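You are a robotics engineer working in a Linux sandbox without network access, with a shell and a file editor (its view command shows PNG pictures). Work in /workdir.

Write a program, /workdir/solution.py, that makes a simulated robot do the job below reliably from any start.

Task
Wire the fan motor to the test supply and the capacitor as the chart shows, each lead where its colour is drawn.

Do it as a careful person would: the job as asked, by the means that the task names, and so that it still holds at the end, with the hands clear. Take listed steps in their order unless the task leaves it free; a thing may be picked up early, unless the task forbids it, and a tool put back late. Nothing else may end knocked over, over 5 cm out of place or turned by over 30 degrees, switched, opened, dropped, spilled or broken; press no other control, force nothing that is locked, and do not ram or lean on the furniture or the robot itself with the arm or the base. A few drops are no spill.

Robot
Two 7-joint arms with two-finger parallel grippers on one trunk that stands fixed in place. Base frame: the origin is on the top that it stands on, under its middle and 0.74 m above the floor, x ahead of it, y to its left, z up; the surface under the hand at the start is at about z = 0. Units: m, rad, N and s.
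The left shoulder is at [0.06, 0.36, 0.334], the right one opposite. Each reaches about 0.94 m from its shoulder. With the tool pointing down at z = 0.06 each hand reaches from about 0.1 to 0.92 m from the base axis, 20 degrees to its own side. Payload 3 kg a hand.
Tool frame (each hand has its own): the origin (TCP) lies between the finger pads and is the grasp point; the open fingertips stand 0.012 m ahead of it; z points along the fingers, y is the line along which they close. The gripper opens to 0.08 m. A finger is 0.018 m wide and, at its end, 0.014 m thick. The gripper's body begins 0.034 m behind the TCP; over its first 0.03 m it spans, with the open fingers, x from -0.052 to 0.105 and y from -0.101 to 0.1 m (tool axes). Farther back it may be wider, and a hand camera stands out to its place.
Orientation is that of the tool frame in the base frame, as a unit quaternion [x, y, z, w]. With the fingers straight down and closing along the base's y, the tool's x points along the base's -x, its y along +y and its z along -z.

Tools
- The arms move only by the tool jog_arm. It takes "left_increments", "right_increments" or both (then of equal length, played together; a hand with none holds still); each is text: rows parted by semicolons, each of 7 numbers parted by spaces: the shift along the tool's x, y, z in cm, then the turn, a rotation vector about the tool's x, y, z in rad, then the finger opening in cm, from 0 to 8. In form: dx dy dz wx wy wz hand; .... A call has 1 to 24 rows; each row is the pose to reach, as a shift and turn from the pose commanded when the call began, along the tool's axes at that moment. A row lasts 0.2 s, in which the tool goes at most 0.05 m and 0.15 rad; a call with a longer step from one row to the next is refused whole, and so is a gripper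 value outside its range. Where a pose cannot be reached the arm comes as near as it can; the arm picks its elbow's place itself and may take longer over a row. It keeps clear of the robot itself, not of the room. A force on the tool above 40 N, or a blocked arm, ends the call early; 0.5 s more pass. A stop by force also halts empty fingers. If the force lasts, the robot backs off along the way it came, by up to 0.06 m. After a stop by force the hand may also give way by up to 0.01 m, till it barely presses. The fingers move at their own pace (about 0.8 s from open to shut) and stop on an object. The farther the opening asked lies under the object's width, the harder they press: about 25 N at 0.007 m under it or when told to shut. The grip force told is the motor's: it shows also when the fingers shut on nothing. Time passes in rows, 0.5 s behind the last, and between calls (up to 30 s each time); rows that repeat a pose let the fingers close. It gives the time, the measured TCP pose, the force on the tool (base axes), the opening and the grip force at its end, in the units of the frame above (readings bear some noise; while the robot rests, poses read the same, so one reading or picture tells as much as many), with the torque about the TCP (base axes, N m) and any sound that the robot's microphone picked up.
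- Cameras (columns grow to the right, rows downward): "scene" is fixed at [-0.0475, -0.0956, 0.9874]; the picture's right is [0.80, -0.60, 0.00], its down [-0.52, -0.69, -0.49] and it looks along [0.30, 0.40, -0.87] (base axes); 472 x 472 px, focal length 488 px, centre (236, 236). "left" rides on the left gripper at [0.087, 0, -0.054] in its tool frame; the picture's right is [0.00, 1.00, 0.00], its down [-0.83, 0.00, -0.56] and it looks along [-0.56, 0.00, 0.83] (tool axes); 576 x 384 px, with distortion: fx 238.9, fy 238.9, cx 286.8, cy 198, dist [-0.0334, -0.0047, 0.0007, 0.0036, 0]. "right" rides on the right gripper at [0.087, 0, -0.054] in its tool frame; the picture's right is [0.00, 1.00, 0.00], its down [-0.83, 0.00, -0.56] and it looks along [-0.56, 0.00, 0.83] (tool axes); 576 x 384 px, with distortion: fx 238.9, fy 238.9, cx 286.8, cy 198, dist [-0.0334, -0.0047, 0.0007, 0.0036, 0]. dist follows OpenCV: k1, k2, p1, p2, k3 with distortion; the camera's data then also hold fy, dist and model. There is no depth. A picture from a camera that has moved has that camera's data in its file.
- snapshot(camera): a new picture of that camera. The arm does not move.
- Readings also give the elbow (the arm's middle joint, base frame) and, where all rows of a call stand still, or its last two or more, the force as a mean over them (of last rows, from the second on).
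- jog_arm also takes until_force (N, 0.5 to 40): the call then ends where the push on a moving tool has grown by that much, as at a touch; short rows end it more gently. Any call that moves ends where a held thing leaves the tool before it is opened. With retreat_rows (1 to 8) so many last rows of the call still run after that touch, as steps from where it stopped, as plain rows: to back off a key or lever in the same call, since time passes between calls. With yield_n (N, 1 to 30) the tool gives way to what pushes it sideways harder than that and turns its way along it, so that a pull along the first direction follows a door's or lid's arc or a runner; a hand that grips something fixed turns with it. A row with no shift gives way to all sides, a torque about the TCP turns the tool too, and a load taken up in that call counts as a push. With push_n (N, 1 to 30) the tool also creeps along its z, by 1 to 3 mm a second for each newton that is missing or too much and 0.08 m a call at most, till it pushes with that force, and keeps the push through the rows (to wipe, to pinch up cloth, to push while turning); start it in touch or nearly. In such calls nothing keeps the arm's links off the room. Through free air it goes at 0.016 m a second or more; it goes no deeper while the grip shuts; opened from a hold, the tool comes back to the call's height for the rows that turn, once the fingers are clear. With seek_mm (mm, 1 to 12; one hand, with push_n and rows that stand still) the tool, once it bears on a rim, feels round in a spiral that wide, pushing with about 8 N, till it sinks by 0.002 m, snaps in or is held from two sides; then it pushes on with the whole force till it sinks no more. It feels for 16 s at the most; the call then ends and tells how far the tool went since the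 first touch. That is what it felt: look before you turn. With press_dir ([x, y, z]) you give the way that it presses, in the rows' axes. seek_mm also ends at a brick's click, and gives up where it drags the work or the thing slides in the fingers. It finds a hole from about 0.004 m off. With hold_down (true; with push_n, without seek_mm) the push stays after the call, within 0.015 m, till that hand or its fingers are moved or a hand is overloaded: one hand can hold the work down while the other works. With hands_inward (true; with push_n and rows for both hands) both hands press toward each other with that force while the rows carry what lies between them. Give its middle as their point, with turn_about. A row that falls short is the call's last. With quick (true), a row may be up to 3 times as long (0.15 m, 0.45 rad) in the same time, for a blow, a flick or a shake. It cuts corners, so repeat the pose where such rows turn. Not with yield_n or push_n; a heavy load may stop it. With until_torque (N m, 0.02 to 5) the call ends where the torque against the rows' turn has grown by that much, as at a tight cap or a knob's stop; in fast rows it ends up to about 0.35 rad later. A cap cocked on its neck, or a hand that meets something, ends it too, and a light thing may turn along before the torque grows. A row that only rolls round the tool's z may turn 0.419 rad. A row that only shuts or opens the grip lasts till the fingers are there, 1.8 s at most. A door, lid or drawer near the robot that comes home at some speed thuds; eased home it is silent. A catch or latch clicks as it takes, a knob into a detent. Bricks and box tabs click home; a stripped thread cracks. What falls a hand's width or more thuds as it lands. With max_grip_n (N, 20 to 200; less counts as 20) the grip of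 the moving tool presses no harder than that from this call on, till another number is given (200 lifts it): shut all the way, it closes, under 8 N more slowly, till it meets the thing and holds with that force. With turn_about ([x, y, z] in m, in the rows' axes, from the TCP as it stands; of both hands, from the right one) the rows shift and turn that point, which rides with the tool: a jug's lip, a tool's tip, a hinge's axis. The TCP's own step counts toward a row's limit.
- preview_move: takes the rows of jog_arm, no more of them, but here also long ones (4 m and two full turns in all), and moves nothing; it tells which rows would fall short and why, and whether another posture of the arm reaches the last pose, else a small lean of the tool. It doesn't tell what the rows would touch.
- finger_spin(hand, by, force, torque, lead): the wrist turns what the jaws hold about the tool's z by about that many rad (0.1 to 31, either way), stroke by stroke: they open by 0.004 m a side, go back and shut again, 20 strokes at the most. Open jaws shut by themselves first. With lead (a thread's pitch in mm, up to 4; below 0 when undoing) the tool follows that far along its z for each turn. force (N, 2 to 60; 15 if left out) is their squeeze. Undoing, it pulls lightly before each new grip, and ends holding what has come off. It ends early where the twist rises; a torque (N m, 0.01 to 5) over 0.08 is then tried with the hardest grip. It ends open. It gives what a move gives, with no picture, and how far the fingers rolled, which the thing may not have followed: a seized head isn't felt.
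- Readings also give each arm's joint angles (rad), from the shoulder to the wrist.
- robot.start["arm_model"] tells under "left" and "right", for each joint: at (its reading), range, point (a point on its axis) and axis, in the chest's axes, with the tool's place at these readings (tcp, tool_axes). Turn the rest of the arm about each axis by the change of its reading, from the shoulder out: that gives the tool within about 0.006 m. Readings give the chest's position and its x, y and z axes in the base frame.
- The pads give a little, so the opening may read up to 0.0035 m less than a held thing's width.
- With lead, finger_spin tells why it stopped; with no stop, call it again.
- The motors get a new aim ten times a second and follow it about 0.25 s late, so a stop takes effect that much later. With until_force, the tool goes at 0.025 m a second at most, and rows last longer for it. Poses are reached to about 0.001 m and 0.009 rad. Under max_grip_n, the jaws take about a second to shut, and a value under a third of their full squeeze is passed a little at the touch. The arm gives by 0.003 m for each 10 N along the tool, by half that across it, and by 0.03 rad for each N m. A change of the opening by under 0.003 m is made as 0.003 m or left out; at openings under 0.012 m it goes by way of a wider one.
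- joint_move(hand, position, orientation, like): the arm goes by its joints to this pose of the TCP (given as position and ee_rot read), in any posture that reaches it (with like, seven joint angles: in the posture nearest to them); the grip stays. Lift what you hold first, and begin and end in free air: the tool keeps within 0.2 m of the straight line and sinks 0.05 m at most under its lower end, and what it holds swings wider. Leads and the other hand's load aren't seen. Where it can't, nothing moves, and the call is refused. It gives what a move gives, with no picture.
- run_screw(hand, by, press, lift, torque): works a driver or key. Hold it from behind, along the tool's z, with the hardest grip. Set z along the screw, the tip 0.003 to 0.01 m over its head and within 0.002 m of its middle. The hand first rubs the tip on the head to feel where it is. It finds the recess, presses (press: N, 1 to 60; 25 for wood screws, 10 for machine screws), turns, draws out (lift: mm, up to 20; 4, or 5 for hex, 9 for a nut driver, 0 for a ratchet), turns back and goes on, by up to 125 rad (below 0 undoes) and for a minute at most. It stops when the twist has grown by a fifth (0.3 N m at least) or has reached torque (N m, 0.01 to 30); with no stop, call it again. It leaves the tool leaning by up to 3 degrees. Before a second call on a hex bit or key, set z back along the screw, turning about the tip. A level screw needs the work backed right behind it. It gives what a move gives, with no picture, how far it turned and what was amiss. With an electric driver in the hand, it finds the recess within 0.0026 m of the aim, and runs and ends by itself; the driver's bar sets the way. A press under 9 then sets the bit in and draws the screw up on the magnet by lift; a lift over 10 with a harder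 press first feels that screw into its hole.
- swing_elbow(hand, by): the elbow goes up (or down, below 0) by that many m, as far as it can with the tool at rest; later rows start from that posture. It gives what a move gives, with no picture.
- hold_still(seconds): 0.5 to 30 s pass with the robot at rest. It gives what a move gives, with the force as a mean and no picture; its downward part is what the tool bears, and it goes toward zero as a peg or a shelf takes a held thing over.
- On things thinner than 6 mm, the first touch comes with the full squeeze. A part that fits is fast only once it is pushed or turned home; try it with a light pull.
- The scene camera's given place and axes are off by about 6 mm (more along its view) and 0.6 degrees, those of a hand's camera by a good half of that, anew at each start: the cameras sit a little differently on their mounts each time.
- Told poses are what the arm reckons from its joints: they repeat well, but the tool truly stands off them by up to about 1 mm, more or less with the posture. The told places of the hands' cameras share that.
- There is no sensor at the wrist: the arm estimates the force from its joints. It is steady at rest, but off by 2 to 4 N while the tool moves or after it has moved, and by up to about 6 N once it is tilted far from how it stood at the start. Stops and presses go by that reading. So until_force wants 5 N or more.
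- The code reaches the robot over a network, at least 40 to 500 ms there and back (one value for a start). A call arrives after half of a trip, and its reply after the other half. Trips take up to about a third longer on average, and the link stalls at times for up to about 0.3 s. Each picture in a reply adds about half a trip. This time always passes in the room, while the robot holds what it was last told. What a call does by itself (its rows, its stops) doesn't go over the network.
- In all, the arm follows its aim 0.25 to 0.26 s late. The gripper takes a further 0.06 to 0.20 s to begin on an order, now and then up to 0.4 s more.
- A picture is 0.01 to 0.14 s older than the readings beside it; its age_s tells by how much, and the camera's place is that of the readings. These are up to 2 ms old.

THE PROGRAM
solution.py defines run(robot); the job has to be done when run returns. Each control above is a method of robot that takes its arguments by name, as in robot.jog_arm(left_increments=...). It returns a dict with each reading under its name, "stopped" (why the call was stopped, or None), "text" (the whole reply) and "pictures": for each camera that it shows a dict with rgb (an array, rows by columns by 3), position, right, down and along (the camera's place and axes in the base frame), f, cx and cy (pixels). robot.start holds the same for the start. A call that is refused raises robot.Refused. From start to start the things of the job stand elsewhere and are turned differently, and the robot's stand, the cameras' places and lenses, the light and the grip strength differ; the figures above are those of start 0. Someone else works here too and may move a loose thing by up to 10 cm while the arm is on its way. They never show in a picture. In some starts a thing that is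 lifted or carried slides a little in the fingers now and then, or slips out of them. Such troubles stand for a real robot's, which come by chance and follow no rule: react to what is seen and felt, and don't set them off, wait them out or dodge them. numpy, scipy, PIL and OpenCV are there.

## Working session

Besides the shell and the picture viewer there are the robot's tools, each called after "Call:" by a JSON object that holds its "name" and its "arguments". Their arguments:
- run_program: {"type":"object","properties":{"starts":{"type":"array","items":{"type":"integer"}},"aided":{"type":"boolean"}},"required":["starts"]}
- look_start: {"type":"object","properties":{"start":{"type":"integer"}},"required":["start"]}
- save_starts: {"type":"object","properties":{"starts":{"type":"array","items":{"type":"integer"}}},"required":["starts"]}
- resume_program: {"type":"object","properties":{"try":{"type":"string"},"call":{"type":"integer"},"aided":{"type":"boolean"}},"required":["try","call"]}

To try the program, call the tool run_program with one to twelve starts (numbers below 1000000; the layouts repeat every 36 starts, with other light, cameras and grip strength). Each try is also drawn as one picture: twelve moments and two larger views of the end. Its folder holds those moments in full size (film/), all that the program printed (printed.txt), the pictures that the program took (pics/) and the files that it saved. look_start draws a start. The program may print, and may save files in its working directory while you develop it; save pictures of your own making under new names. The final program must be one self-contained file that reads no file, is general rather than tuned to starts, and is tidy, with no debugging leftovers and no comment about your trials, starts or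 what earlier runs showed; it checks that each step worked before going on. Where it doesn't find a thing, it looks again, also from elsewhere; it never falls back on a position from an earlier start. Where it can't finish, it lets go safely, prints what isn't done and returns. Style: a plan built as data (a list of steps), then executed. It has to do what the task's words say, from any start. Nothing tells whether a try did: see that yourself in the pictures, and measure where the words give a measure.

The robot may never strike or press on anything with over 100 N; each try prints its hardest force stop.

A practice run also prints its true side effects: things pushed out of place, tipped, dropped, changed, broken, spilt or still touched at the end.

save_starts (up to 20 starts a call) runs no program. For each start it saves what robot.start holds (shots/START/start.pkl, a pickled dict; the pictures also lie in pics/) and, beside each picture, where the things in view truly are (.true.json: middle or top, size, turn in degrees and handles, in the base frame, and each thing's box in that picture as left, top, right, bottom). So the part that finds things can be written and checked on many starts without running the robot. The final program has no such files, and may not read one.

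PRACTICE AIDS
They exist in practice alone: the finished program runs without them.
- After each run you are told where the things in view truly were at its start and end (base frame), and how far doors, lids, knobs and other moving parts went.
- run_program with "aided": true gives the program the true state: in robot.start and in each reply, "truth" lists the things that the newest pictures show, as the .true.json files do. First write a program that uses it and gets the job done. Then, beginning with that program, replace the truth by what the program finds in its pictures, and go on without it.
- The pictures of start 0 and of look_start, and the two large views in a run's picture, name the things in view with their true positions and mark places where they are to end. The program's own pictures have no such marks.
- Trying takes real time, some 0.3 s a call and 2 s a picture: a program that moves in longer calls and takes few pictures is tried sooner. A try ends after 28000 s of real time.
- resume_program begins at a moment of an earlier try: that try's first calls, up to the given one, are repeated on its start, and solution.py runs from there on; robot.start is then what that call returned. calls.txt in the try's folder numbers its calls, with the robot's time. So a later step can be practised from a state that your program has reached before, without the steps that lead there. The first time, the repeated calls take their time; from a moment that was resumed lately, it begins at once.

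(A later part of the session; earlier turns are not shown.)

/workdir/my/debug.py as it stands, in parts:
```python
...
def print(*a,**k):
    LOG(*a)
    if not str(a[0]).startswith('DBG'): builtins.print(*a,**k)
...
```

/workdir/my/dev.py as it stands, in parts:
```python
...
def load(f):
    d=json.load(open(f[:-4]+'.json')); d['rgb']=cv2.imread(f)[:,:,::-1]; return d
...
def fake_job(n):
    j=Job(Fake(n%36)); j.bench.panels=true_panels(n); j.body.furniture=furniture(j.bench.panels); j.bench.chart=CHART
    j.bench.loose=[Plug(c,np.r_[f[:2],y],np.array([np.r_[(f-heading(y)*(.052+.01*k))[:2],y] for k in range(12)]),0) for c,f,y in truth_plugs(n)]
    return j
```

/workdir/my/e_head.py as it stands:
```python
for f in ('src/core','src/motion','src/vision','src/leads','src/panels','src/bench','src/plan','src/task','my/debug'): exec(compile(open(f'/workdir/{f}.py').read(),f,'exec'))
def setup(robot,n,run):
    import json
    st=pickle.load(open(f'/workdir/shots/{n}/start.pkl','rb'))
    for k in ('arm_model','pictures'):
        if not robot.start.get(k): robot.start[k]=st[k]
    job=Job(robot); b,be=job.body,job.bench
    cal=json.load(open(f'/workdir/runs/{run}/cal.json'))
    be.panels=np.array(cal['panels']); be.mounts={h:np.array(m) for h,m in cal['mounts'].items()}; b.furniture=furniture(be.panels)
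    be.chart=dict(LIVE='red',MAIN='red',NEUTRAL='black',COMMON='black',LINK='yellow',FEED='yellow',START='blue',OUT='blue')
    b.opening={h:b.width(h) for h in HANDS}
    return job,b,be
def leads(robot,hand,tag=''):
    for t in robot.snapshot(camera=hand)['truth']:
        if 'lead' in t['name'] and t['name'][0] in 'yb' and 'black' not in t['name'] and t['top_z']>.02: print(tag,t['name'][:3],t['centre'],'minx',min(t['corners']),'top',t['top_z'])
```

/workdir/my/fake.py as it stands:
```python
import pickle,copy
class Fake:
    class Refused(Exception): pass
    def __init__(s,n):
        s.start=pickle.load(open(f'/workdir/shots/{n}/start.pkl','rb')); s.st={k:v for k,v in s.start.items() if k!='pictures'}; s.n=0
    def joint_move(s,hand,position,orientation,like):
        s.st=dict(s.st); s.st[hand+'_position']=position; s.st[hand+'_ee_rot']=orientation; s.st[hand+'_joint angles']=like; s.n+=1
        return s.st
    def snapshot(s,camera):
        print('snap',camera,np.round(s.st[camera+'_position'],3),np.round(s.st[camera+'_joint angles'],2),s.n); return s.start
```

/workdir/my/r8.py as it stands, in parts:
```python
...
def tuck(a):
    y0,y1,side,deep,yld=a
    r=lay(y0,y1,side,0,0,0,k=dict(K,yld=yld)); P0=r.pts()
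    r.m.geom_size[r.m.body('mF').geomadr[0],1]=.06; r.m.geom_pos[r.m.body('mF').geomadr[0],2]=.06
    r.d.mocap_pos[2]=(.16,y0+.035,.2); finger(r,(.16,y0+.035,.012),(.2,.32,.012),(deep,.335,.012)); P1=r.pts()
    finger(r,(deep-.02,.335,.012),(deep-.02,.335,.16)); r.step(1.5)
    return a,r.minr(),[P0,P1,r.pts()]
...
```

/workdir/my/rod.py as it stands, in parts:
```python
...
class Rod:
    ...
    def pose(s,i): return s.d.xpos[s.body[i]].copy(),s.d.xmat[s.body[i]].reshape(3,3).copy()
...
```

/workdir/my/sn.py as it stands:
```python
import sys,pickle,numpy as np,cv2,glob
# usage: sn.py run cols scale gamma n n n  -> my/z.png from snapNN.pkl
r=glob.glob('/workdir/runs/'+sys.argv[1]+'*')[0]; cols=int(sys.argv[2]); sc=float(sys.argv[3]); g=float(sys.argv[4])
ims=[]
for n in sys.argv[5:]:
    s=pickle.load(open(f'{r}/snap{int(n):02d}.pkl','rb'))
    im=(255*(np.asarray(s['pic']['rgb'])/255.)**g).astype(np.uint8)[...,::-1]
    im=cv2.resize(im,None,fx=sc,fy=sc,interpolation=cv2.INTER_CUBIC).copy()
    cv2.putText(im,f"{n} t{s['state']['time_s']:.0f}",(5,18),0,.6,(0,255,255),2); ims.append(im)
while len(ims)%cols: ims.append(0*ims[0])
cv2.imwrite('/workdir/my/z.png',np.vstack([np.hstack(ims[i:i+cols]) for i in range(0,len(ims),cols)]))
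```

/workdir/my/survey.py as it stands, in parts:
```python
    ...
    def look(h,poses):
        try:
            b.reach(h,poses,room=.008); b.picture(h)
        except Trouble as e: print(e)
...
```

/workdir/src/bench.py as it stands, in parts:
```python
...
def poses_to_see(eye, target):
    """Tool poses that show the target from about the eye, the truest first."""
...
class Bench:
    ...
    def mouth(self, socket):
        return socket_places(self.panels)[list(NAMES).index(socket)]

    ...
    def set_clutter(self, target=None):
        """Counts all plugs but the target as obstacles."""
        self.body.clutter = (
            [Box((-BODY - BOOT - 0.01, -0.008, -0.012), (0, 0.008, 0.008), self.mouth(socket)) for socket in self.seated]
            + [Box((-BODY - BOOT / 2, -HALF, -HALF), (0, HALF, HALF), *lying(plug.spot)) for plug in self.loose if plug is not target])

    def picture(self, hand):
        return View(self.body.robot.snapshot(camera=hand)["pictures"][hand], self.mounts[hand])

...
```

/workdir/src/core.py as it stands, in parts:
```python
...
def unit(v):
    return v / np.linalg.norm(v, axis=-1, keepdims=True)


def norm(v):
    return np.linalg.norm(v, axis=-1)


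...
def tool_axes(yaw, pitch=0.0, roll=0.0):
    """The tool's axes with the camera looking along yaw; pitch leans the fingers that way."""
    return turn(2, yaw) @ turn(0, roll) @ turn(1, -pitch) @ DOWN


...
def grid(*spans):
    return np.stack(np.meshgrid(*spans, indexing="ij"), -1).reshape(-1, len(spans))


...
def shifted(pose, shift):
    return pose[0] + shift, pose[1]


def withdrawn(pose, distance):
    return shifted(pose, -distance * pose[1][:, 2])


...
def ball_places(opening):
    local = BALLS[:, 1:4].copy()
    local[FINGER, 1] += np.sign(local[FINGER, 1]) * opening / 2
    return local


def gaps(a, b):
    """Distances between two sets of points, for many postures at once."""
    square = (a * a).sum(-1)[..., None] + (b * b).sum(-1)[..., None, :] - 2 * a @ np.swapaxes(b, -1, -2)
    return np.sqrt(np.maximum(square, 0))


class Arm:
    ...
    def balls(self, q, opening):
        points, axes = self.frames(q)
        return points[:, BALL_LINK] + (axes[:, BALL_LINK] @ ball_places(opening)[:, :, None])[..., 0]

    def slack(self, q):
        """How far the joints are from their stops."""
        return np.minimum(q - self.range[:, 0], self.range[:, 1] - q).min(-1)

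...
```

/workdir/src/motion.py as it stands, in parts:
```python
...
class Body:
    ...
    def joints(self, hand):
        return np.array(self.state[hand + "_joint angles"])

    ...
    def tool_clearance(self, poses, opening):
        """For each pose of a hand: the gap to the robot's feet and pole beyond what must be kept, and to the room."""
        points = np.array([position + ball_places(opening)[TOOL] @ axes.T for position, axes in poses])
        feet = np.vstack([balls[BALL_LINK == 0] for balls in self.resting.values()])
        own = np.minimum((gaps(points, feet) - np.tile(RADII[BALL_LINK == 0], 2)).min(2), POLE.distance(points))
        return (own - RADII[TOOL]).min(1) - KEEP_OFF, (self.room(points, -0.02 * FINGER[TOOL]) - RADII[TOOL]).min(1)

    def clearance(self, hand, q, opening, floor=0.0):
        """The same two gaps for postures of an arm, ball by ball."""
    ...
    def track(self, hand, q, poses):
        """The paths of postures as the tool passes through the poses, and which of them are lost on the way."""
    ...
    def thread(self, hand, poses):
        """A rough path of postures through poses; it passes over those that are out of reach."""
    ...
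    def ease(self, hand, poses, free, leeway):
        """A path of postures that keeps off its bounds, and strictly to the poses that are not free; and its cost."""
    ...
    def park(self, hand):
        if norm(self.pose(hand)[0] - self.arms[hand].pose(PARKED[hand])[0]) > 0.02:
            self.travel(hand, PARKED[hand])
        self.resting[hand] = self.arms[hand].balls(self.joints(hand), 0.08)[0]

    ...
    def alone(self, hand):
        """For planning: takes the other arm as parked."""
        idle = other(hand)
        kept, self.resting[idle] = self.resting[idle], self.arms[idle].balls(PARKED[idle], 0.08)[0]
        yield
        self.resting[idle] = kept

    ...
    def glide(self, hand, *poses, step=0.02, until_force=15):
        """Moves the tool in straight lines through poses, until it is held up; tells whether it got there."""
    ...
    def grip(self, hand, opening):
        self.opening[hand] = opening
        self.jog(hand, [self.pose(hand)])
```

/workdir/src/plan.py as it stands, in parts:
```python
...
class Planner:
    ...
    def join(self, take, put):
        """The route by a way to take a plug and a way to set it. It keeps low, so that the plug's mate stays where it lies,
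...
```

```bash
cd /workdir; cat > my/t13.py <<'E'
exec(open('/workdir/my/dev.py').read())
j=fake_job(5); b=j.body; be=j.bench; be.loose=[]; be.seated=set(NAMES)
b.clutter=[Box((-BODY-BOOT,-.007,-.007),(0,.007,.007),be.mouth(s)) for s in NAMES]
K=np.array([(.195,.175),(.195,.245),(.21,.275),(.24,.31),(.29,.335)]); L=np.r_[0,np.cumsum(norm(np.diff(K,axis=0)))]; S=np.linspace(0,L[-1],14)
P=np.c_[np.interp(S,L,K[:,0]),np.interp(S,L,K[:,1])]
Y=np.radians(np.arange(-180,180,15)); T=np.radians(np.arange(-30,31,10)); Z=[.01,.018]
O=grid(Y,T,T); A=tool_axes(O[:,0],O[:,1],O[:,2])
C=np.zeros((len(P),len(Z),len(O),2))
for i,p in enumerate(P):
    for k,z in enumerate(Z):
        own,room=b.tool_clearance([(np.r_[p,z]-a[:,2]*.012,a) for a in A],0.0); C[i,k]=np.c_[own,room]
np.save('/workdir/my/tuck.npy',C)
for k,z in enumerate(Z):
    print('z',z)
    for i,p in enumerate(P):
        m=C[i,k].min(1).reshape(24,7,7)
        print(p.round(3),' '.join('%3d'%(1000*v) if v>0 else '  .' for v in m.max((1,2))))
print(np.degrees(Y).round())
E
OMP_NUM_THREADS=1 python3 my/t13.py
```

```text
z 0.01
[0.195 0.175]  22  25  24  28  28  28  14   4   4  14  20  21  24  27  28  29  29  20  14   4   9  17  20  24
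[0.195 0.191]  13  13  21  22  20  16   4   2   4   7  15  18  21  18  22  20  17  14   4   4   9  16  19  17
[0.195 0.207]  11  12  13  14  12   3   1   .   2   4  11  17  17  17  15  13  12   3   4   4   9  16  17  14
[0.195 0.222]   4   4   7   9   5   .   .   .   .   2   7  14  16  11  10   9   5   .   4   4   5  14  17  11
[0.195 0.238]   1   .   .   .   .   .   .   .   .   .   3   8  12   3   .   .   .   .   2   4   4  12   5   6
[0.199 0.253]   1   .   .   .   .   .   .   .   .   .   .   1   9   .   .   .   .   .   .   2   5   5   1   2
[0.206 0.267]   4   4   .   .   .   .   .   0   .   .   .   .   2   .   .   .   .   .   .   2   4   0   .   2
[0.215 0.28 ]  10   3   .   .   .   .   .   .   .   .   .   .   .   1   .   .   .   .   .   2   4   2   1   5
[0.225 0.292]  14   5   .   .   .   .   .   .   0   .   .   .   .   .   .   .   .   .   .   .   0   2   0   7
[0.235 0.304]   9   2   1   .   .   .   .   0   5   4   .   .   .   .   .   .   9   5   0   .   2   4   3   4
[0.248 0.314]   3   2   3   5   5   .   .   2   3   5   0   .   .   .   .   9  14   7   4   6   4   5   5   2
[0.262 0.321]   .   .   2   7   9   1   .   2   5   3   .   .   .   .   1   9  13   7   6   2   4   4   2   .
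[0.276 0.328]   .   .   .   5  11  13   3   1   4   5   0   .   .   .   .  10  10   6   .   5   8   6   0   .
[0.29  0.335]   .   .   .   5   5  10  11   8   4   8   .   .   .   .   .   8  10  10   2   6   9   8   .   .
z 0.018
[0.195 0.175]  24  26  27  29  28  26  18  12  12  17  21  22  24  25  26  28  26  25  18  12  12  20  21  22
[0.195 0.191]  19  20  21  19  17  16  10  10  10  12  14  18  19  19  21  19  17  16  12  12  12  15  17  18
[0.195 0.207]  14  12  16  13  12  10   7   7   7  10  12  16  17  17  16  13  12  10  12  12  12  14  16  16
[0.195 0.222]  11   7   9   8   5   4   3   3   7   7  11  15  17  11   9   8   5   7  10  12  12  15  18  15
[0.195 0.238]   4   4   3   3   .   .   0   1   3   7  10  12  14   7   3   3   .   3   9  10  12  12   9   7
[0.199 0.253]   4   3   0   .   .   .   .   .   2   .   .   6  10   3   0   .   .   .   7   8   8   9   5   7
[0.206 0.267]   8   7   .   .   .   .   .   0   .   .   .   .   2   .   .   .   .   .   2   3   5   5   3   5
[0.215 0.28 ]  10   9   0   .   .   .   .   1   .   .   .   .   .   1   .   .   .   .   3   5   5   3   4   5
[0.225 0.292]  14   6   3   .   .   .   0   3   5   .   .   .   .   .   .   .   .   3   4   0   7   4   3  10
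[0.235 0.304]  12   3   4   2   .   .   .   0   5   4   .   .   .   .   .   2   9   5   3   4   5   7   3   7
[0.248 0.314]  10   3   5   8   5   .   .   2   7   8   1   .   .   .   1  10  16  12  10   6   7   9   5   3
[0.262 0.321]   6   1   5  10  12   4   .   2   5   6   .   0   .   .   1  15  16  10   6   2   7   9   3   0
[0.276 0.328]   .   .   3   5  11  13   3   7   7   5   1   .   .   .   3  12  16   8   7   7  10   8   1   .
[0.29  0.335]   .   3   5   7   7  10  11  12  10   8   .   .   .   3   5  12  11  10   6  11  13  10   .   .
[-180. -165. -150. -135. -120. -105.  -90.  -75.  -60.  -45.  -30.  -15.    0.   15.   30.   45.   60.   75.   90.  105.  120.  135.  150.  165.]
```

```bash
cd /workdir; cat > my/t14.py <<'E'
exec(open('/workdir/my/dev.py').read())
j=fake_job(5); b=j.body; be=j.bench; be.loose=[]; be.seated=set(NAMES)
b.clutter=[Box((-BODY-BOOT,-.007,-.007),(0,.007,.007),be.mouth(s)) for s in NAMES]
K=np.array([(.192,.175),(.192,.245),(.21,.28),(.24,.312),(.29,.335)]); L=np.r_[0,np.cumsum(norm(np.diff(K,axis=0)))]; N=14; S=np.linspace(0,L[-1],N)
P=np.c_[np.interp(S,L,K[:,0]),np.interp(S,L,K[:,1]),np.full(N,.014)]
D=unit(np.gradient(P,axis=0)); Sd=np.cross(EZ,D)
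feet=np.vstack([balls[BALL_LINK==0] for balls in b.resting.values()])
def poses(X,op,side):
    A=tool_axes(X[...,2],X[...,3],X[...,4]); tip=P+Sd*X[...,:1]+EZ*X[...,1:2]
    return tip-A@np.array([0,side*(op/2+.007),.012]),A,tip
def gapsof(X,op,side):
    p,A,_=poses(X,op,side); pts=p[...,None,:]+np.einsum('...ij,kj->...ki',A,ball_places(op)[TOOL])
    own=(gaps(pts,feet)-np.tile(RADII[BALL_LINK==0],2)).min(-1)-RADII[TOOL]-KEEP_OFF
    return own,b.room(pts,-.005)-RADII[TOOL]
def res(x,op,side):
    X=x.reshape(N,5); own,room=gapsof(X,op,side)
    return np.r_[np.logaddexp(0,3-np.minimum(own,room)/.003).ravel(),X[:,0]/.012,X[:,1]/.006,(np.diff(X[:,2:],axis=0)*5).ravel(),(np.diff(X[:,:2],axis=0)*200).ravel(),X[:,3:].ravel()]
out=[]
def job_(a):
    op,side,y0,y1=a
    X=np.zeros((N,5)); X[:,2]=np.radians(np.interp(np.arange(N),[6,N-1],[y0,y1]))
    m=len(res(X.ravel(),op,side)); nb=TOOL.sum(); sp=np.zeros((m,N*5)); sp[:N*nb]=np.kron(np.eye(N),np.ones((nb,5)))
    J=np.array([res(X.ravel()+1e-3*e,op,side)-res(X.ravel(),op,side) for e in np.eye(N*5)]).T; sp[N*nb:]=J[N*nb:]!=0
    r=least_squares(res,X.ravel(),args=(op,side),x_scale=np.tile([.01,.01,.1,.1,.1],N),jac_sparsity=sp,max_nfev=60); X=r.x.reshape(N,5); own,room=gapsof(X,op,side)
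    return (round(r.cost,1),a,round(own.min()*1000),round(room.min()*1000),X)
if __name__=='__main__':
    from multiprocessing import Pool
    jobs=[(op,side,y0,y0+d) for op,side in((0,0),(.08,1),(.08,-1)) for y0 in range(-180,180,45) for d in(-50,0,50)]
    with Pool(2) as p: out=sorted(p.map(job_,jobs),key=lambda o:o[0])
    pickle.dump(out,open('/workdir/my/tuck.pkl','wb'))
    for o in out[:30]: print(o[:4],np.degrees(o[4][[0,4,7,10,13],2:]).round().astype(int).tolist(),(o[4][:,1].max()*1000).round())
E
time OMP_NUM_THREADS=1 python3 my/t14.py
```

```text
(np.float64(4.1), (0.08, 1, 135, 185), 10, 10) [[144, -9, -32], [135, -10, -20], [132, -13, -19], [136, -10, -20], [127, -4, -30]] 1.0
(np.float64(4.8), (0.08, 1, 135, 85), 10, 10) [[144, -9, -32], [135, -10, -20], [132, -13, -18], [133, -7, -16], [121, 3, 2]] 1.0
(np.float64(4.8), (0.08, 1, 135, 135), 10, 10) [[144, -9, -32], [135, -10, -20], [132, -13, -18], [133, -7, -16], [121, 3, 2]] 1.0
(np.float64(7.9), (0.08, -1, -180, -230), 6, 9) [[-201, -11, 0], [-201, -15, 1], [-197, -17, 0], [-206, -24, -4], [-228, -25, -6]] 2.0
(np.float64(12.4), (0.08, -1, -180, -130), 11, 6) [[-191, -12, 12], [-193, -11, 18], [-179, -4, 31], [-152, -4, 54], [-127, 5, 18]] 6.0
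(np.float64(12.5), (0.08, -1, 90, 40), 6, 8) [[141, -4, -3], [139, -3, -3], [130, 6, -2], [98, -6, 37], [84, -7, 27]] 4.0
(np.float64(13.5), (0.08, -1, 135, 135), 6, 8) [[141, -5, -3], [139, -3, -3], [131, 5, -6], [128, -9, 9], [134, -12, 17]] 4.0
(np.float64(13.7), (0, 0, 90, 140), 5, 7) [[128, 0, -24], [126, 3, -27], [117, 8, -30], [135, -18, -14], [130, -24, -21]] 3.0
(np.float64(15.8), (0, 0, 135, 135), 6, 7) [[143, -14, -8], [136, -12, -3], [132, -17, 15], [123, -14, 14], [124, 0, 1]] 3.0
(np.float64(17.2), (0.08, -1, -180, -180), 7, 4) [[-200, -11, 1], [-200, -15, 1], [-195, -17, 0], [-186, -24, 14], [-150, -19, 38]] 5.0
(np.float64(17.3), (0, 0, -180, -230), 8, 7) [[-197, -17, -4], [-195, -14, -3], [-185, 5, 15], [-207, -1, -6], [-236, 1, 1]] 5.0
(np.float64(17.5), (0.08, 1, -180, -230), 6, 6) [[-186, -12, -16], [-174, 16, -1], [-196, 4, -13], [-225, 1, -15], [-239, 4, 2]] 4.0
(np.float64(18.9), (0, 0, 135, 85), 6, 7) [[142, -12, -9], [135, -12, -4], [124, -13, 8], [85, -17, 16], [81, -12, -2]] 5.0
(np.float64(20.4), (0.08, -1, -135, -185), 7, 6) [[-146, -15, 11], [-148, -9, 9], [-166, 7, 32], [-131, 11, 29], [-141, -11, 39]] 3.0
(np.float64(20.6), (0, 0, -180, -130), 8, 7) [[-200, -16, -7], [-198, -16, -10], [-176, -1, 6], [-148, 2, 26], [-136, 1, -10]] 4.0
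(np.float64(20.9), (0, 0, 90, 40), 7, 7) [[86, 5, -27], [106, 7, -28], [122, -10, 0], [73, -18, 15], [54, -5, -5]] 7.0
(np.float64(21.3), (0, 0, -135, -85), 8, 6) [[-189, -17, -8], [-195, -14, -4], [-167, 12, 22], [-129, 26, 5], [-110, 16, 2]] 6.0
(np.float64(21.5), (0, 0, -135, -135), 8, 6) [[-197, -16, -4], [-195, -13, -3], [-167, 12, 22], [-129, 27, 1], [-123, 16, -20]] 6.0
(np.float64(22.8), (0.08, 1, 45, -5), 7, 5) [[28, 13, -4], [10, 7, -9], [13, 1, -29], [48, -5, -30], [37, 14, -39]] 4.0
(np.float64(23.1), (0, 0, 90, 90), 5, 5) [[124, 1, -26], [124, 4, -27], [116, 9, -29], [83, -20, 18], [73, -19, 12]] 5.0
(np.float64(25.7), (0.08, -1, 90, 90), 6, 5) [[139, -4, -3], [138, -2, -3], [131, 7, -5], [113, 11, -3], [65, 7, 24]] 5.0
(np.float64(26.2), (0.08, -1, 90, 140), 4, 5) [[97, 13, -2], [108, 14, -5], [123, 6, 15], [114, 8, -8], [130, -15, 17]] 4.0
(np.float64(29.4), (0.08, 1, 0, 50), 7, 3) [[0, 2, 0], [-1, 8, 0], [-4, 20, 3], [42, 3, -36], [48, -7, -14]] 8.0
(np.float64(29.9), (0.08, 1, -180, -130), 6, 6) [[-186, -12, -16], [-174, 16, -1], [-183, 11, -2], [-154, 8, 1], [-129, -2, -7]] 9.0
(np.float64(31.7), (0.08, 1, -45, -45), 6, 5) [[-5, 8, 0], [-5, 11, 1], [-5, 17, 4], [-67, -7, -12], [-65, 8, -22]] 3.0
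(np.float64(34.7), (0, 0, 135, 185), 7, 3) [[143, -12, -10], [140, -12, -9], [157, -10, 10], [154, -2, -6], [165, -2, 11]] 18.0
(np.float64(34.9), (0.08, 1, -135, -135), 5, 5) [[-186, -12, -16], [-174, 17, -1], [-182, 13, -1], [-154, 10, 0], [-129, -2, -7]] 10.0
(np.float64(37.7), (0, 0, -180, -180), 8, 6) [[-200, -16, -8], [-198, -16, -10], [-175, -2, 4], [-181, -17, 0], [-200, -5, 5]] 25.0
(np.float64(39.8), (0.08, 1, 0, 0), 3, 0) [[0, 0, 0], [-1, 3, 0], [-3, 15, 4], [3, 31, -17], [23, 27, -42]] 5.0
(np.float64(40.3), (0, 0, -45, -45), 5, 5) [[-39, -10, 25], [-40, -20, 30], [-67, -1, -12], [-58, 8, -13], [-62, 5, 10]] 9.0
real	0m33.443s
user	0m57.866s
sys	0m0.194s
```

```bash
cd /workdir; cat > my/t15.py <<'E'
exec(open('/workdir/my/t14.py').read().split("if __name__")[0])
out=pickle.load(open('/workdir/my/tuck.pkl','rb'))
for o in out[:1]+out[2:8]:
    p,A,tip=poses(o[4],*o[1][:2]); ps=list(zip(p,A)); ps=[shifted(ps[0],.06*EZ),shifted(ps[0],.03*EZ)]+ps+[withdrawn(ps[-1],.03),withdrawn(ps[-1],.06)]
    print(o[:4]); 
    if o is out[0]: print(np.c_[tip,np.degrees(o[4][:,2:])].round(3))
    for hand in HANDS:
        with b.alone(hand):
            try:
                path,cost=b.ease(hand,ps,np.zeros(len(ps),bool),lambda p,a:np.ones((len(p),1)))
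            except Exception as e: print(hand,e); continue
            own,room=b.clearance(hand,path,o[1][0])
            print(hand,round(cost,1),own[:,~TOOL].min().round(3),room[:,~TOOL].min().round(3),b.arms[hand].slack(path).min().round(2),path[0].round(2),path[-1].round(2))
E
time OMP_NUM_THREADS=1 python3 my/t15.py
```

```text
(np.float64(4.1), (0.08, 1, 135, 185), 10, 10)
[[  0.192   0.175   0.015 144.475  -8.756 -31.668]
 [  0.192   0.191   0.015 144.469  -9.132 -30.701]
 [  0.192   0.207   0.014 144.166  -9.889 -26.969]
 [  0.193   0.223   0.014 141.409 -10.618 -23.062]
 [  0.194   0.239   0.015 135.471  -9.571 -19.806]
 [  0.199   0.253   0.015 130.277  -9.758 -17.166]
 [  0.206   0.267   0.014 128.484 -11.175 -17.594]
 [  0.213   0.281   0.014 132.142 -13.262 -18.58 ]
 [  0.223   0.293   0.014 137.334 -14.789 -17.492]
 [  0.234   0.305   0.014 137.508 -13.197 -18.46 ]
 [  0.246   0.315   0.014 136.062 -10.465 -19.628]
 [  0.261   0.321   0.014 133.978  -7.714 -22.152]
 [  0.276   0.328   0.014 130.94   -5.095 -26.341]
 [  0.29    0.335   0.014 127.376  -4.282 -30.404]]
left 153.3 -0.037 0.035 -0.09 [-0.48 -1.04  1.63  2.79 -2.24 -0.63 -0.38] [-0.22 -0.3   0.27  3.13 -2.22  0.25 -1.83]
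right 181.3 -0.056 0.014 0.23 [ 0.1   1.19  1.34  2.24 -2.    1.24  0.  ] [ 0.42  1.39  1.3   1.61 -1.95  1.29 -0.07]
(np.float64(4.8), (0.08, 1, 135, 135), 10, 10)
left 140.2 -0.027 0.009 -0.06 [ 2.66  1.04 -1.51  2.79 -2.24 -0.63 -0.38] [ 0.9   0.42 -1.04  2.6  -2.4  -0.49 -1.83]
right 161.7 -0.056 -0.008 0.35 [ 0.38  0.68  0.98  2.2  -1.74  0.77  0.14] [ 0.66  1.28  0.97  1.09 -0.95  1.19 -0.57]
(np.float64(7.9), (0.08, -1, -180, -230), 6, 9)
left 244.2 -0.084 0.045 -0.12 [ 2.34  0.22 -1.23  2.75 -2.74 -0.19  0.38] [ 1.02 -0.5  -1.78  3.13 -2.86  0.18 -1.94]
right 209.8 -0.056 0.038 0.35 [ 0.36  0.64  1.    2.26 -1.06  0.86 -0.65] [ 0.73  1.38  1.24  1.26 -1.53  1.69 -0.34]
(np.float64(12.4), (0.08, -1, -180, -130), 11, 6)
left 160.8 -0.053 0.024 -0.23 [ 0.58 -0.04  0.39  2.84 -2.8  -0.05  0.45] [-1.58  0.22  1.18  2.87 -2.35 -0.15 -0.3 ]
right 415.6 -0.109 0.031 0.17 [ 1.07  0.4   0.31  2.2  -0.45  0.83 -1.25] [ 0.72  1.32  1.14  1.07 -1.3   1.61 -2.35]
(np.float64(12.5), (0.08, -1, 90, 40), 6, 8)
left 122.9 0.019 -0.022 -0.13 [ 1.21  0.14  0.14  2.72  2.75 -0.27  1.03] [-1.22 -0.69  1.49  2.89  0.89  1.16  0.84]
right 108.2 -0.008 0.002 0.19 [ 0.18  0.88  1.19  2.26 -1.24  0.95 -0.25] [ 0.68  1.44  1.19  0.87 -0.76  1.51 -0.07]
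(np.float64(13.5), (0.08, -1, 135, 135), 6, 8)
left 126.7 -0.029 0.027 -0.09 [ 2.09  0.21 -1.    2.72 -2.74 -0.27  0.04] [-0.93  0.24  0.57  2.77 -2.67 -0.4  -1.6 ]
right 134.0 -0.042 0.001 0.1 [ 0.2   0.85  1.17  2.26 -1.22  0.93 -0.26] [ 0.85  1.56  1.51  0.75 -1.45  1.89 -0.76]
(np.float64(13.7), (0, 0, 90, 140), 5, 7)
left 223.4 -0.046 0.046 -0.42 [-0.54 -0.96  1.69  2.77 -2.1  -0.64 -0.73] [-0.13 -0.24  0.37  3.18 -3.29  0.36 -0.54]
right 185.2 -0.063 0.018 0.22 [ 0.09  1.14  1.3   2.28 -1.86  1.15  0.24] [ 0.68  1.47  1.34  1.33 -1.86  1.68 -0.2 ]
real	0m5.429s
user	0m4.601s
sys	0m0.216s
```

```bash
cd /workdir; cat > my/t16.py <<'E'
exec(open('/workdir/my/t14.py').read().split("if __name__")[0])
def tipof(hand,q,op,side):
    p,A=b.arms[hand].pose(q); return p+A@np.array([0,side*(op/2+.007),.012]),A
def miss(hand,Q,op,side):
    q=Q.reshape(-1,7); arm=b.arms[hand]; tip,A=tipof(hand,q,op,side); e=tip.reshape(-1,N,3)-P
    own,room=b.clearance(hand,q,op,-.005)
    sp=np.hstack([np.minimum(own,room),.05*(q-arm.range[:,0]),.05*(arm.range[:,1]-q)])
    return np.concatenate([np.logaddexp(0,3-sp/.003).reshape(len(e),N,-1),np.stack([(e*D).sum(-1)/.004,(e*Sd).sum(-1)/.012,e[...,2]/.006],-1),A[:,:2,2].reshape(-1,N,2)],-1)
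steps=np.diff(np.eye(N),axis=0); smooth=np.kron(15*steps.T@steps,np.eye(7))
def opt(hand,path,op,side):
    best=(np.inf,path); lam=3
    for count in range(60):
        m=miss(hand,path+1e-5*np.eye(8,7,-1)[:,None],op,side); total=(m[0]**2).sum()+path.ravel()@smooth@path.ravel()
        if total<best[0]:
            gain=best[0]-total; best=(total,path); sl=np.moveaxis(m[1:]-m[0],0,1)/1e-5; H=block_diag(*sl@sl.swapaxes(1,2))+smooth; g=(sl@m[0,...,None]).ravel()+smooth@path.ravel(); lam*=.5
            if gain<.001*total: break
        else: lam*=6
        st=np.linalg.solve(H+lam*np.eye(path.size),g); path=best[1]-st.reshape(-1,7)*min(1,.3/np.abs(st).max())
    return best
def ypr(A):
    e=Rotation.from_matrix(A@DOWN).as_euler('ZXY',degrees=True); return np.c_[e[:,0],-e[:,2],e[:,1]]
def job2(a):
    hand,op,side,yaw,seed=a; rng=np.random.default_rng(seed)
    with b.alone(hand):
        X=np.zeros((N,5)); X[:,2]=np.radians(yaw); X[:,3:]=rng.normal(size=2)*.2; p,A,_=poses(X,op,side)
        try: path=b.thread(hand,list(zip(p,A)))
        except Exception: return (1e9,a)
        c,path=opt(hand,path,op,side); own,room=b.clearance(hand,path,op,-.005)
    return (round(float(c),1),a,round(own.min()*1000),round(room.min()*1000),round(float(b.arms[hand].slack(path).min()),2),path)
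if __name__=='__main__':
    from multiprocessing import Pool
    jobs=[(hand,op,side,yaw,s) for hand in HANDS for op,side in((0,0),(.08,1),(.08,-1)) for yaw in range(-180,180,30) for s in (0,3)]
    with Pool(2) as p: out=sorted(p.map(job2,jobs),key=lambda o:o[0])
    pickle.dump(out,open('/workdir/my/tuck2.pkl','wb'))
    for o in out[:25]:
        tip,A=tipof(o[1][0],o[5],*o[1][1:3]); print(o[:5],ypr(A)[[0,4,7,10,13]].round().astype(int).tolist(),round(tip[:,2].max()*1000))
E
time OMP_NUM_THREADS=1 python3 my/t16.py
```

```text
(20.7, ('right', 0.08, 1, 150, 0), 7, 7, 0.39) [[174, -14, -13], [176, -6, -22], [155, 7, -14], [135, 3, -15], [118, 2, -17]] 22
(34.2, ('right', 0.08, 1, 120, 3), 7, 7, 0.32) [[142, -11, -33], [134, -5, -38], [133, -4, -40], [135, 9, -29], [117, 2, -20]] 23
(38.2, ('right', 0, 0, 150, 0), 8, 8, 0.54) [[148, -13, -12], [159, -16, -18], [173, 4, -5], [154, 1, -5], [123, 3, 2]] 21
(45.0, ('left', 0.08, 1, 150, 0), 10, 7, 0.12) [[165, -8, -8], [139, -5, -13], [153, 6, -12], [140, 2, -15], [121, 5, -17]] 23
(51.4, ('right', 0.08, -1, 120, 0), 6, 6, 0.44) [[141, -7, -2], [139, 1, -4], [132, 9, -5], [114, 11, -1], [141, -1, 7]] 23
(53.3, ('right', 0.08, 1, 120, 0), 6, 7, 0.24) [[155, -14, -26], [150, -8, -26], [160, 1, -26], [124, 8, -1], [121, -1, -13]] 26
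(54.0, ('left', 0, 0, 150, 0), 11, 6, 0.1) [[148, -6, -8], [146, -10, -10], [179, -3, -6], [154, 0, -5], [132, -4, -14]] 24
(54.5, ('right', 0, 0, 120, 0), 6, 4, 0.27) [[139, -9, -18], [134, -1, -18], [115, 11, 0], [131, -6, 1], [121, 4, 9]] 23
(54.6, ('right', 0.08, 1, 60, 0), 8, 4, 0.29) [[36, 16, -9], [40, 23, -6], [106, 7, -41], [66, -11, -8], [41, -11, -7]] 34
(57.4, ('left', 0.08, -1, 120, 0), 6, 5, 0.08) [[120, 2, -2], [128, 6, -4], [131, 9, -5], [114, 10, -3], [129, -11, -1]] 22
(58.0, ('right', 0.08, -1, 90, 0), 5, 4, 0.36) [[148, -8, -2], [143, 1, -4], [132, 9, -4], [114, 12, -3], [64, 7, 25]] 24
(60.7, ('right', 0, 0, 90, 0), 8, 6, 0.25) [[117, -9, -26], [126, -2, -24], [116, 12, -18], [83, -14, 13], [114, -12, -12]] 22
(63.5, ('right', 0, 0, 60, 3), 6, 5, 0.27) [[131, -2, -23], [127, 5, -27], [114, 13, -31], [102, 12, -39], [53, 3, -3]] 30
(68.4, ('right', 0.08, 1, 150, 3), 8, 4, 0.17) [[154, 14, -29], [143, 22, -30], [154, 6, -15], [135, 4, -16], [144, 1, -30]] 28
(79.0, ('right', 0.08, 1, -30, 0), 7, 5, 0.15) [[3, 4, -6], [1, 3, 0], [-4, 2, 6], [-22, -16, -29], [-44, -14, -30]] 37
(81.0, ('right', 0, 0, -150, 0), 5, 3, 0.2) [[-178, -19, -5], [-175, -6, -8], [-176, 11, 10], [-128, 23, -6], [-122, 16, -16]] 23
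(83.3, ('left', 0, 0, 120, 0), 5, 6, 0.11) [[137, -13, -8], [132, -2, -6], [115, 0, -3], [126, -6, 13], [120, -6, 5]] 29
(84.0, ('left', 0, 0, -30, 0), 7, 5, 0.12) [[-3, -2, 1], [-1, -6, 6], [-68, -5, -7], [-55, 3, -7], [-44, 20, 3]] 25
(87.8, ('right', 0.08, -1, 150, 0), 6, 2, 0.42) [[152, -9, -1], [145, 0, -4], [132, 9, -4], [146, 2, 7], [140, 3, 12]] 35
(94.4, ('right', 0.08, 1, -60, 3), 5, 5, 0.15) [[-33, 21, 1], [-22, 27, 5], [-73, 6, -44], [-74, 6, -32], [-71, 3, -19]] 25
(95.2, ('right', 0, 0, -60, 0), 5, 4, 0.15) [[-29, 0, 18], [-20, 0, 23], [-68, -2, -10], [-58, 1, 0], [-61, 7, 10]] 22
(96.4, ('right', 0, 0, 60, 0), 8, 6, 0.2) [[110, 1, -28], [106, 12, -28], [20, -8, -7], [63, -19, 14], [55, -6, -4]] 37
(96.7, ('left', 0, 0, 30, 0), 5, 5, 0.17) [[2, -1, -5], [2, -5, -2], [20, -8, -10], [50, -20, -12], [54, -4, -8]] 37
(97.5, ('left', 0, 0, -150, 0), 7, 5, 0.11) [[161, -8, 4], [-174, 2, 5], [-176, 10, 16], [-131, 22, 12], [-138, -2, 3]] 36
(101.9, ('right', 0.08, 1, -60, 0), 1, 4, 0.13) [[-39, 2, 3], [-35, -11, 7], [-72, 2, -42], [-67, -9, -12], [-60, 0, 1]] 23
real	1m1.092s
user	1m40.822s
sys	0m11.510s
```

```bash
cd /workdir; cat > solution.py <<'E'
exec(open('/workdir/my/e_head.py').read())
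def run(robot):
    job,b,be=setup(robot,5,'022_start5'); pl=job.planner
    be.seated=set(NAMES); be.set_clutter()
    o=pickle.load(open('/workdir/my/tuck2.pkl','rb'))[0]; path=o[5]; hand='right'
    ps=[b.arms[hand].pose(q) for q in path]
    b.park('left'); b.grip(hand,.08)
    up=b.track(hand,path[:1],[shifted(ps[0],h*EZ) for h in (.03,.06,.09)])[0][0,-1]
    b.go(hand,up); be.picture(hand); leads(robot,hand,'first')
    print(b.glide(hand,ps[0],until_force=8)); be.picture(hand)
    for part in (ps[1:5],ps[5:8],ps[8:11],ps[11:]):
        ok=b.glide(hand,*part,until_force=8); print(ok,b.state['stopped'],b.state['right_ft_force'],(b.pose(hand)[0]-part[-1][0]).round(3)); be.picture(hand)
        if b.state['stopped']: break
    print((b.joints(hand)-path[-1]).round(2))
    back=shifted(b.pose(hand),-.015*EX)
    print(b.glide(hand,back,withdrawn(back,.08),until_force=8)); be.picture(hand); leads(robot,hand,'after')
    b.park(hand)
    be.look('left',poses_to_see(np.array((.25,.2,.25)),np.array((.22,.34,.0))))
    b.park('left')
E
python3 - <<'E'
import pickle,numpy as np
o=pickle.load(open('/workdir/my/tuck2.pkl','rb'))[0]; print(o[5].round(2))
E
```

```text
[[ 0.34  1.09  1.07  2.05 -1.71  0.97 -0.59]
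 [ 0.35  1.11  1.07  2.01 -1.72  0.95 -0.55]
 [ 0.36  1.13  1.07  1.98 -1.75  0.92 -0.53]
 [ 0.36  1.16  1.07  1.95 -1.78  0.87 -0.54]
 [ 0.34  1.2   1.08  1.9  -1.77  0.79 -0.69]
 [ 0.35  1.23  1.08  1.85 -1.73  0.78 -0.73]
 [ 0.36  1.28  1.1   1.77 -1.62  0.78 -0.71]
 [ 0.41  1.34  1.12  1.64 -1.48  0.86 -0.7 ]
 [ 0.44  1.33  1.1   1.58 -1.46  0.89 -0.6 ]
 [ 0.49  1.33  1.07  1.5  -1.43  0.93 -0.49]
 [ 0.52  1.31  1.04  1.48 -1.47  0.92 -0.39]
 [ 0.54  1.29  1.01  1.45 -1.49  0.93 -0.3 ]
 [ 0.56  1.29  1.    1.4  -1.48  0.97 -0.21]
 [ 0.59  1.31  0.99  1.33 -1.46  1.   -0.18]]
```

Call:
{"name": "resume_program", "arguments": {"try": "022_start5", "call": 296, "aided": true}}

```text
start 5: the program crashed; ended at 664 s after 16 calls; force stops 1, the hardest at 48 N; side effects: rt yellow lead is still touched; rt blue lead is still touched; picture: runs/028_start5/film.png
truly, at the start (base frame, m): black patch lead middle [0.111, 0.849, 0.003]; black plug middle [0.102, 0.735, 0.007], turned -171.0 degrees; black plug middle [0.154, 0.744, 0.007], turned -171.0 degrees; red patch lead middle [0.399, 0.865, 0.003]; red plug middle [0.39, 0.751, 0.007], turned -171.0 degrees; red plug middle [0.442, 0.759, 0.007], turned -171.0 degrees; blue patch lead middle [0.264, -0.008, 0.003]; blue plug middle [0.3, 0.1, 0.007], turned -32.0 degrees; blue plug middle [0.344, 0.073, 0.007], turned -32.0 degrees
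truly, at the end (base frame, m): black patch lead middle [0.141, 0.593, 0.02]; black plug middle [0.248, 0.55, 0.042], turned -90.0 degrees; black plug middle [0.248, 0.625, 0.042], turned -90.0 degrees; red patch lead middle [0.16, 0.587, 0.027]; red plug middle [0.248, 0.665, 0.042], turned -90.0 degrees; red plug middle [0.248, 0.51, 0.042], turned -90.0 degrees; yellow patch lead middle [0.181, 0.345, 0.052]; yellow plug middle [0.248, 0.245, 0.042], turned -90.0 degrees; yellow plug middle [0.248, 0.47, 0.042], turned -90.0 degrees; blue patch lead middle [0.193, 0.301, 0.045]; blue plug middle [0.248, 0.204, 0.042], turned -89.0 degrees; blue plug middle [0.248, 0.43, 0.042], turned -90.0 degrees
first yel [0.181, 0.345, 0.052] minx [0.143, 0.3, 0.05] top 0.082
first blu [0.177, 0.312, 0.033] minx [0.197, 0.21, 0.039] top 0.048
True
True None [0.1, -0.7, 0.1] [-0.001  0.     0.001]
False stopped in row 2 (right hand): the force on the tool changed by as much as was asked; the commanded pose now lies on the row's line, as far along as the tool got [-1.3, 1.3, -0.3] [-0.03  -0.039  0.006]
[-0.21 -0.14  0.05  0.55 -0.25 -0.26 -0.51]
False
after yel [0.181, 0.345, 0.052] minx [0.143, 0.3, 0.05] top 0.082
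after blu [0.181, 0.315, 0.035] minx [0.201, 0.427, 0.04] top 0.051
Traceback (most recent call last):
  File "solution.py", line 17, in run
    b.park(hand)
    ~~~~~~^^^^^^
  File "src/motion", line 255, in park
  File "src/motion", line 234, in travel
  File "src/motion", line 219, in swing
<run_path>.Trouble: the right arm was stopped: stopped (right hand): the force on the tool passed its limit at 48 N (the readings are from after the stop); the commanded pose is now the measured one
```

```bash
cd /workdir; cat runs/028_start5/calls.txt | tail -18 | cut -c1-330; cat runs/028_start5/log.txt | head -20; python3 my/sn.py 028 3 1 .8 1 2 3 4 5
```

```text
295 640.1 s joint_move
296 642.1 s joint_move
297 643.4 s jog_arm
298 646.3 s joint_move
299 648.9 s joint_move
300 650.4 s joint_move
301 650.5 s snapshot
302 650.6 s snapshot
303 655.0 s jog_arm
304 655.1 s snapshot
305 658.9 s jog_arm
306 659.0 s snapshot
307 660.3 s jog_arm
308 660.4 s snapshot
309 661.4 s jog_arm
310 661.5 s snapshot
311 661.6 s snapshot
312 663.6 s joint_move
first yel [0.181, 0.345, 0.052] minx [0.143, 0.3, 0.05] top 0.082
first blu [0.177, 0.312, 0.033] minx [0.197, 0.21, 0.039] top 0.048
True
True None [0.1, -0.7, 0.1] [-0.001  0.     0.001]
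False stopped in row 2 (right hand): the force on the tool changed by as much as was asked; the commanded pose now lies on the row's line, as far along as the tool got [-1.3, 1.3, -0.3] [-0.03  -0.039  0.006]
[-0.21 -0.14  0.05  0.55 -0.25 -0.26 -0.51]
False
after yel [0.181, 0.345, 0.052] minx [0.143, 0.3, 0.05] top 0.082
after blu [0.181, 0.315, 0.035] minx [0.201, 0.427, 0.04] top 0.051
```

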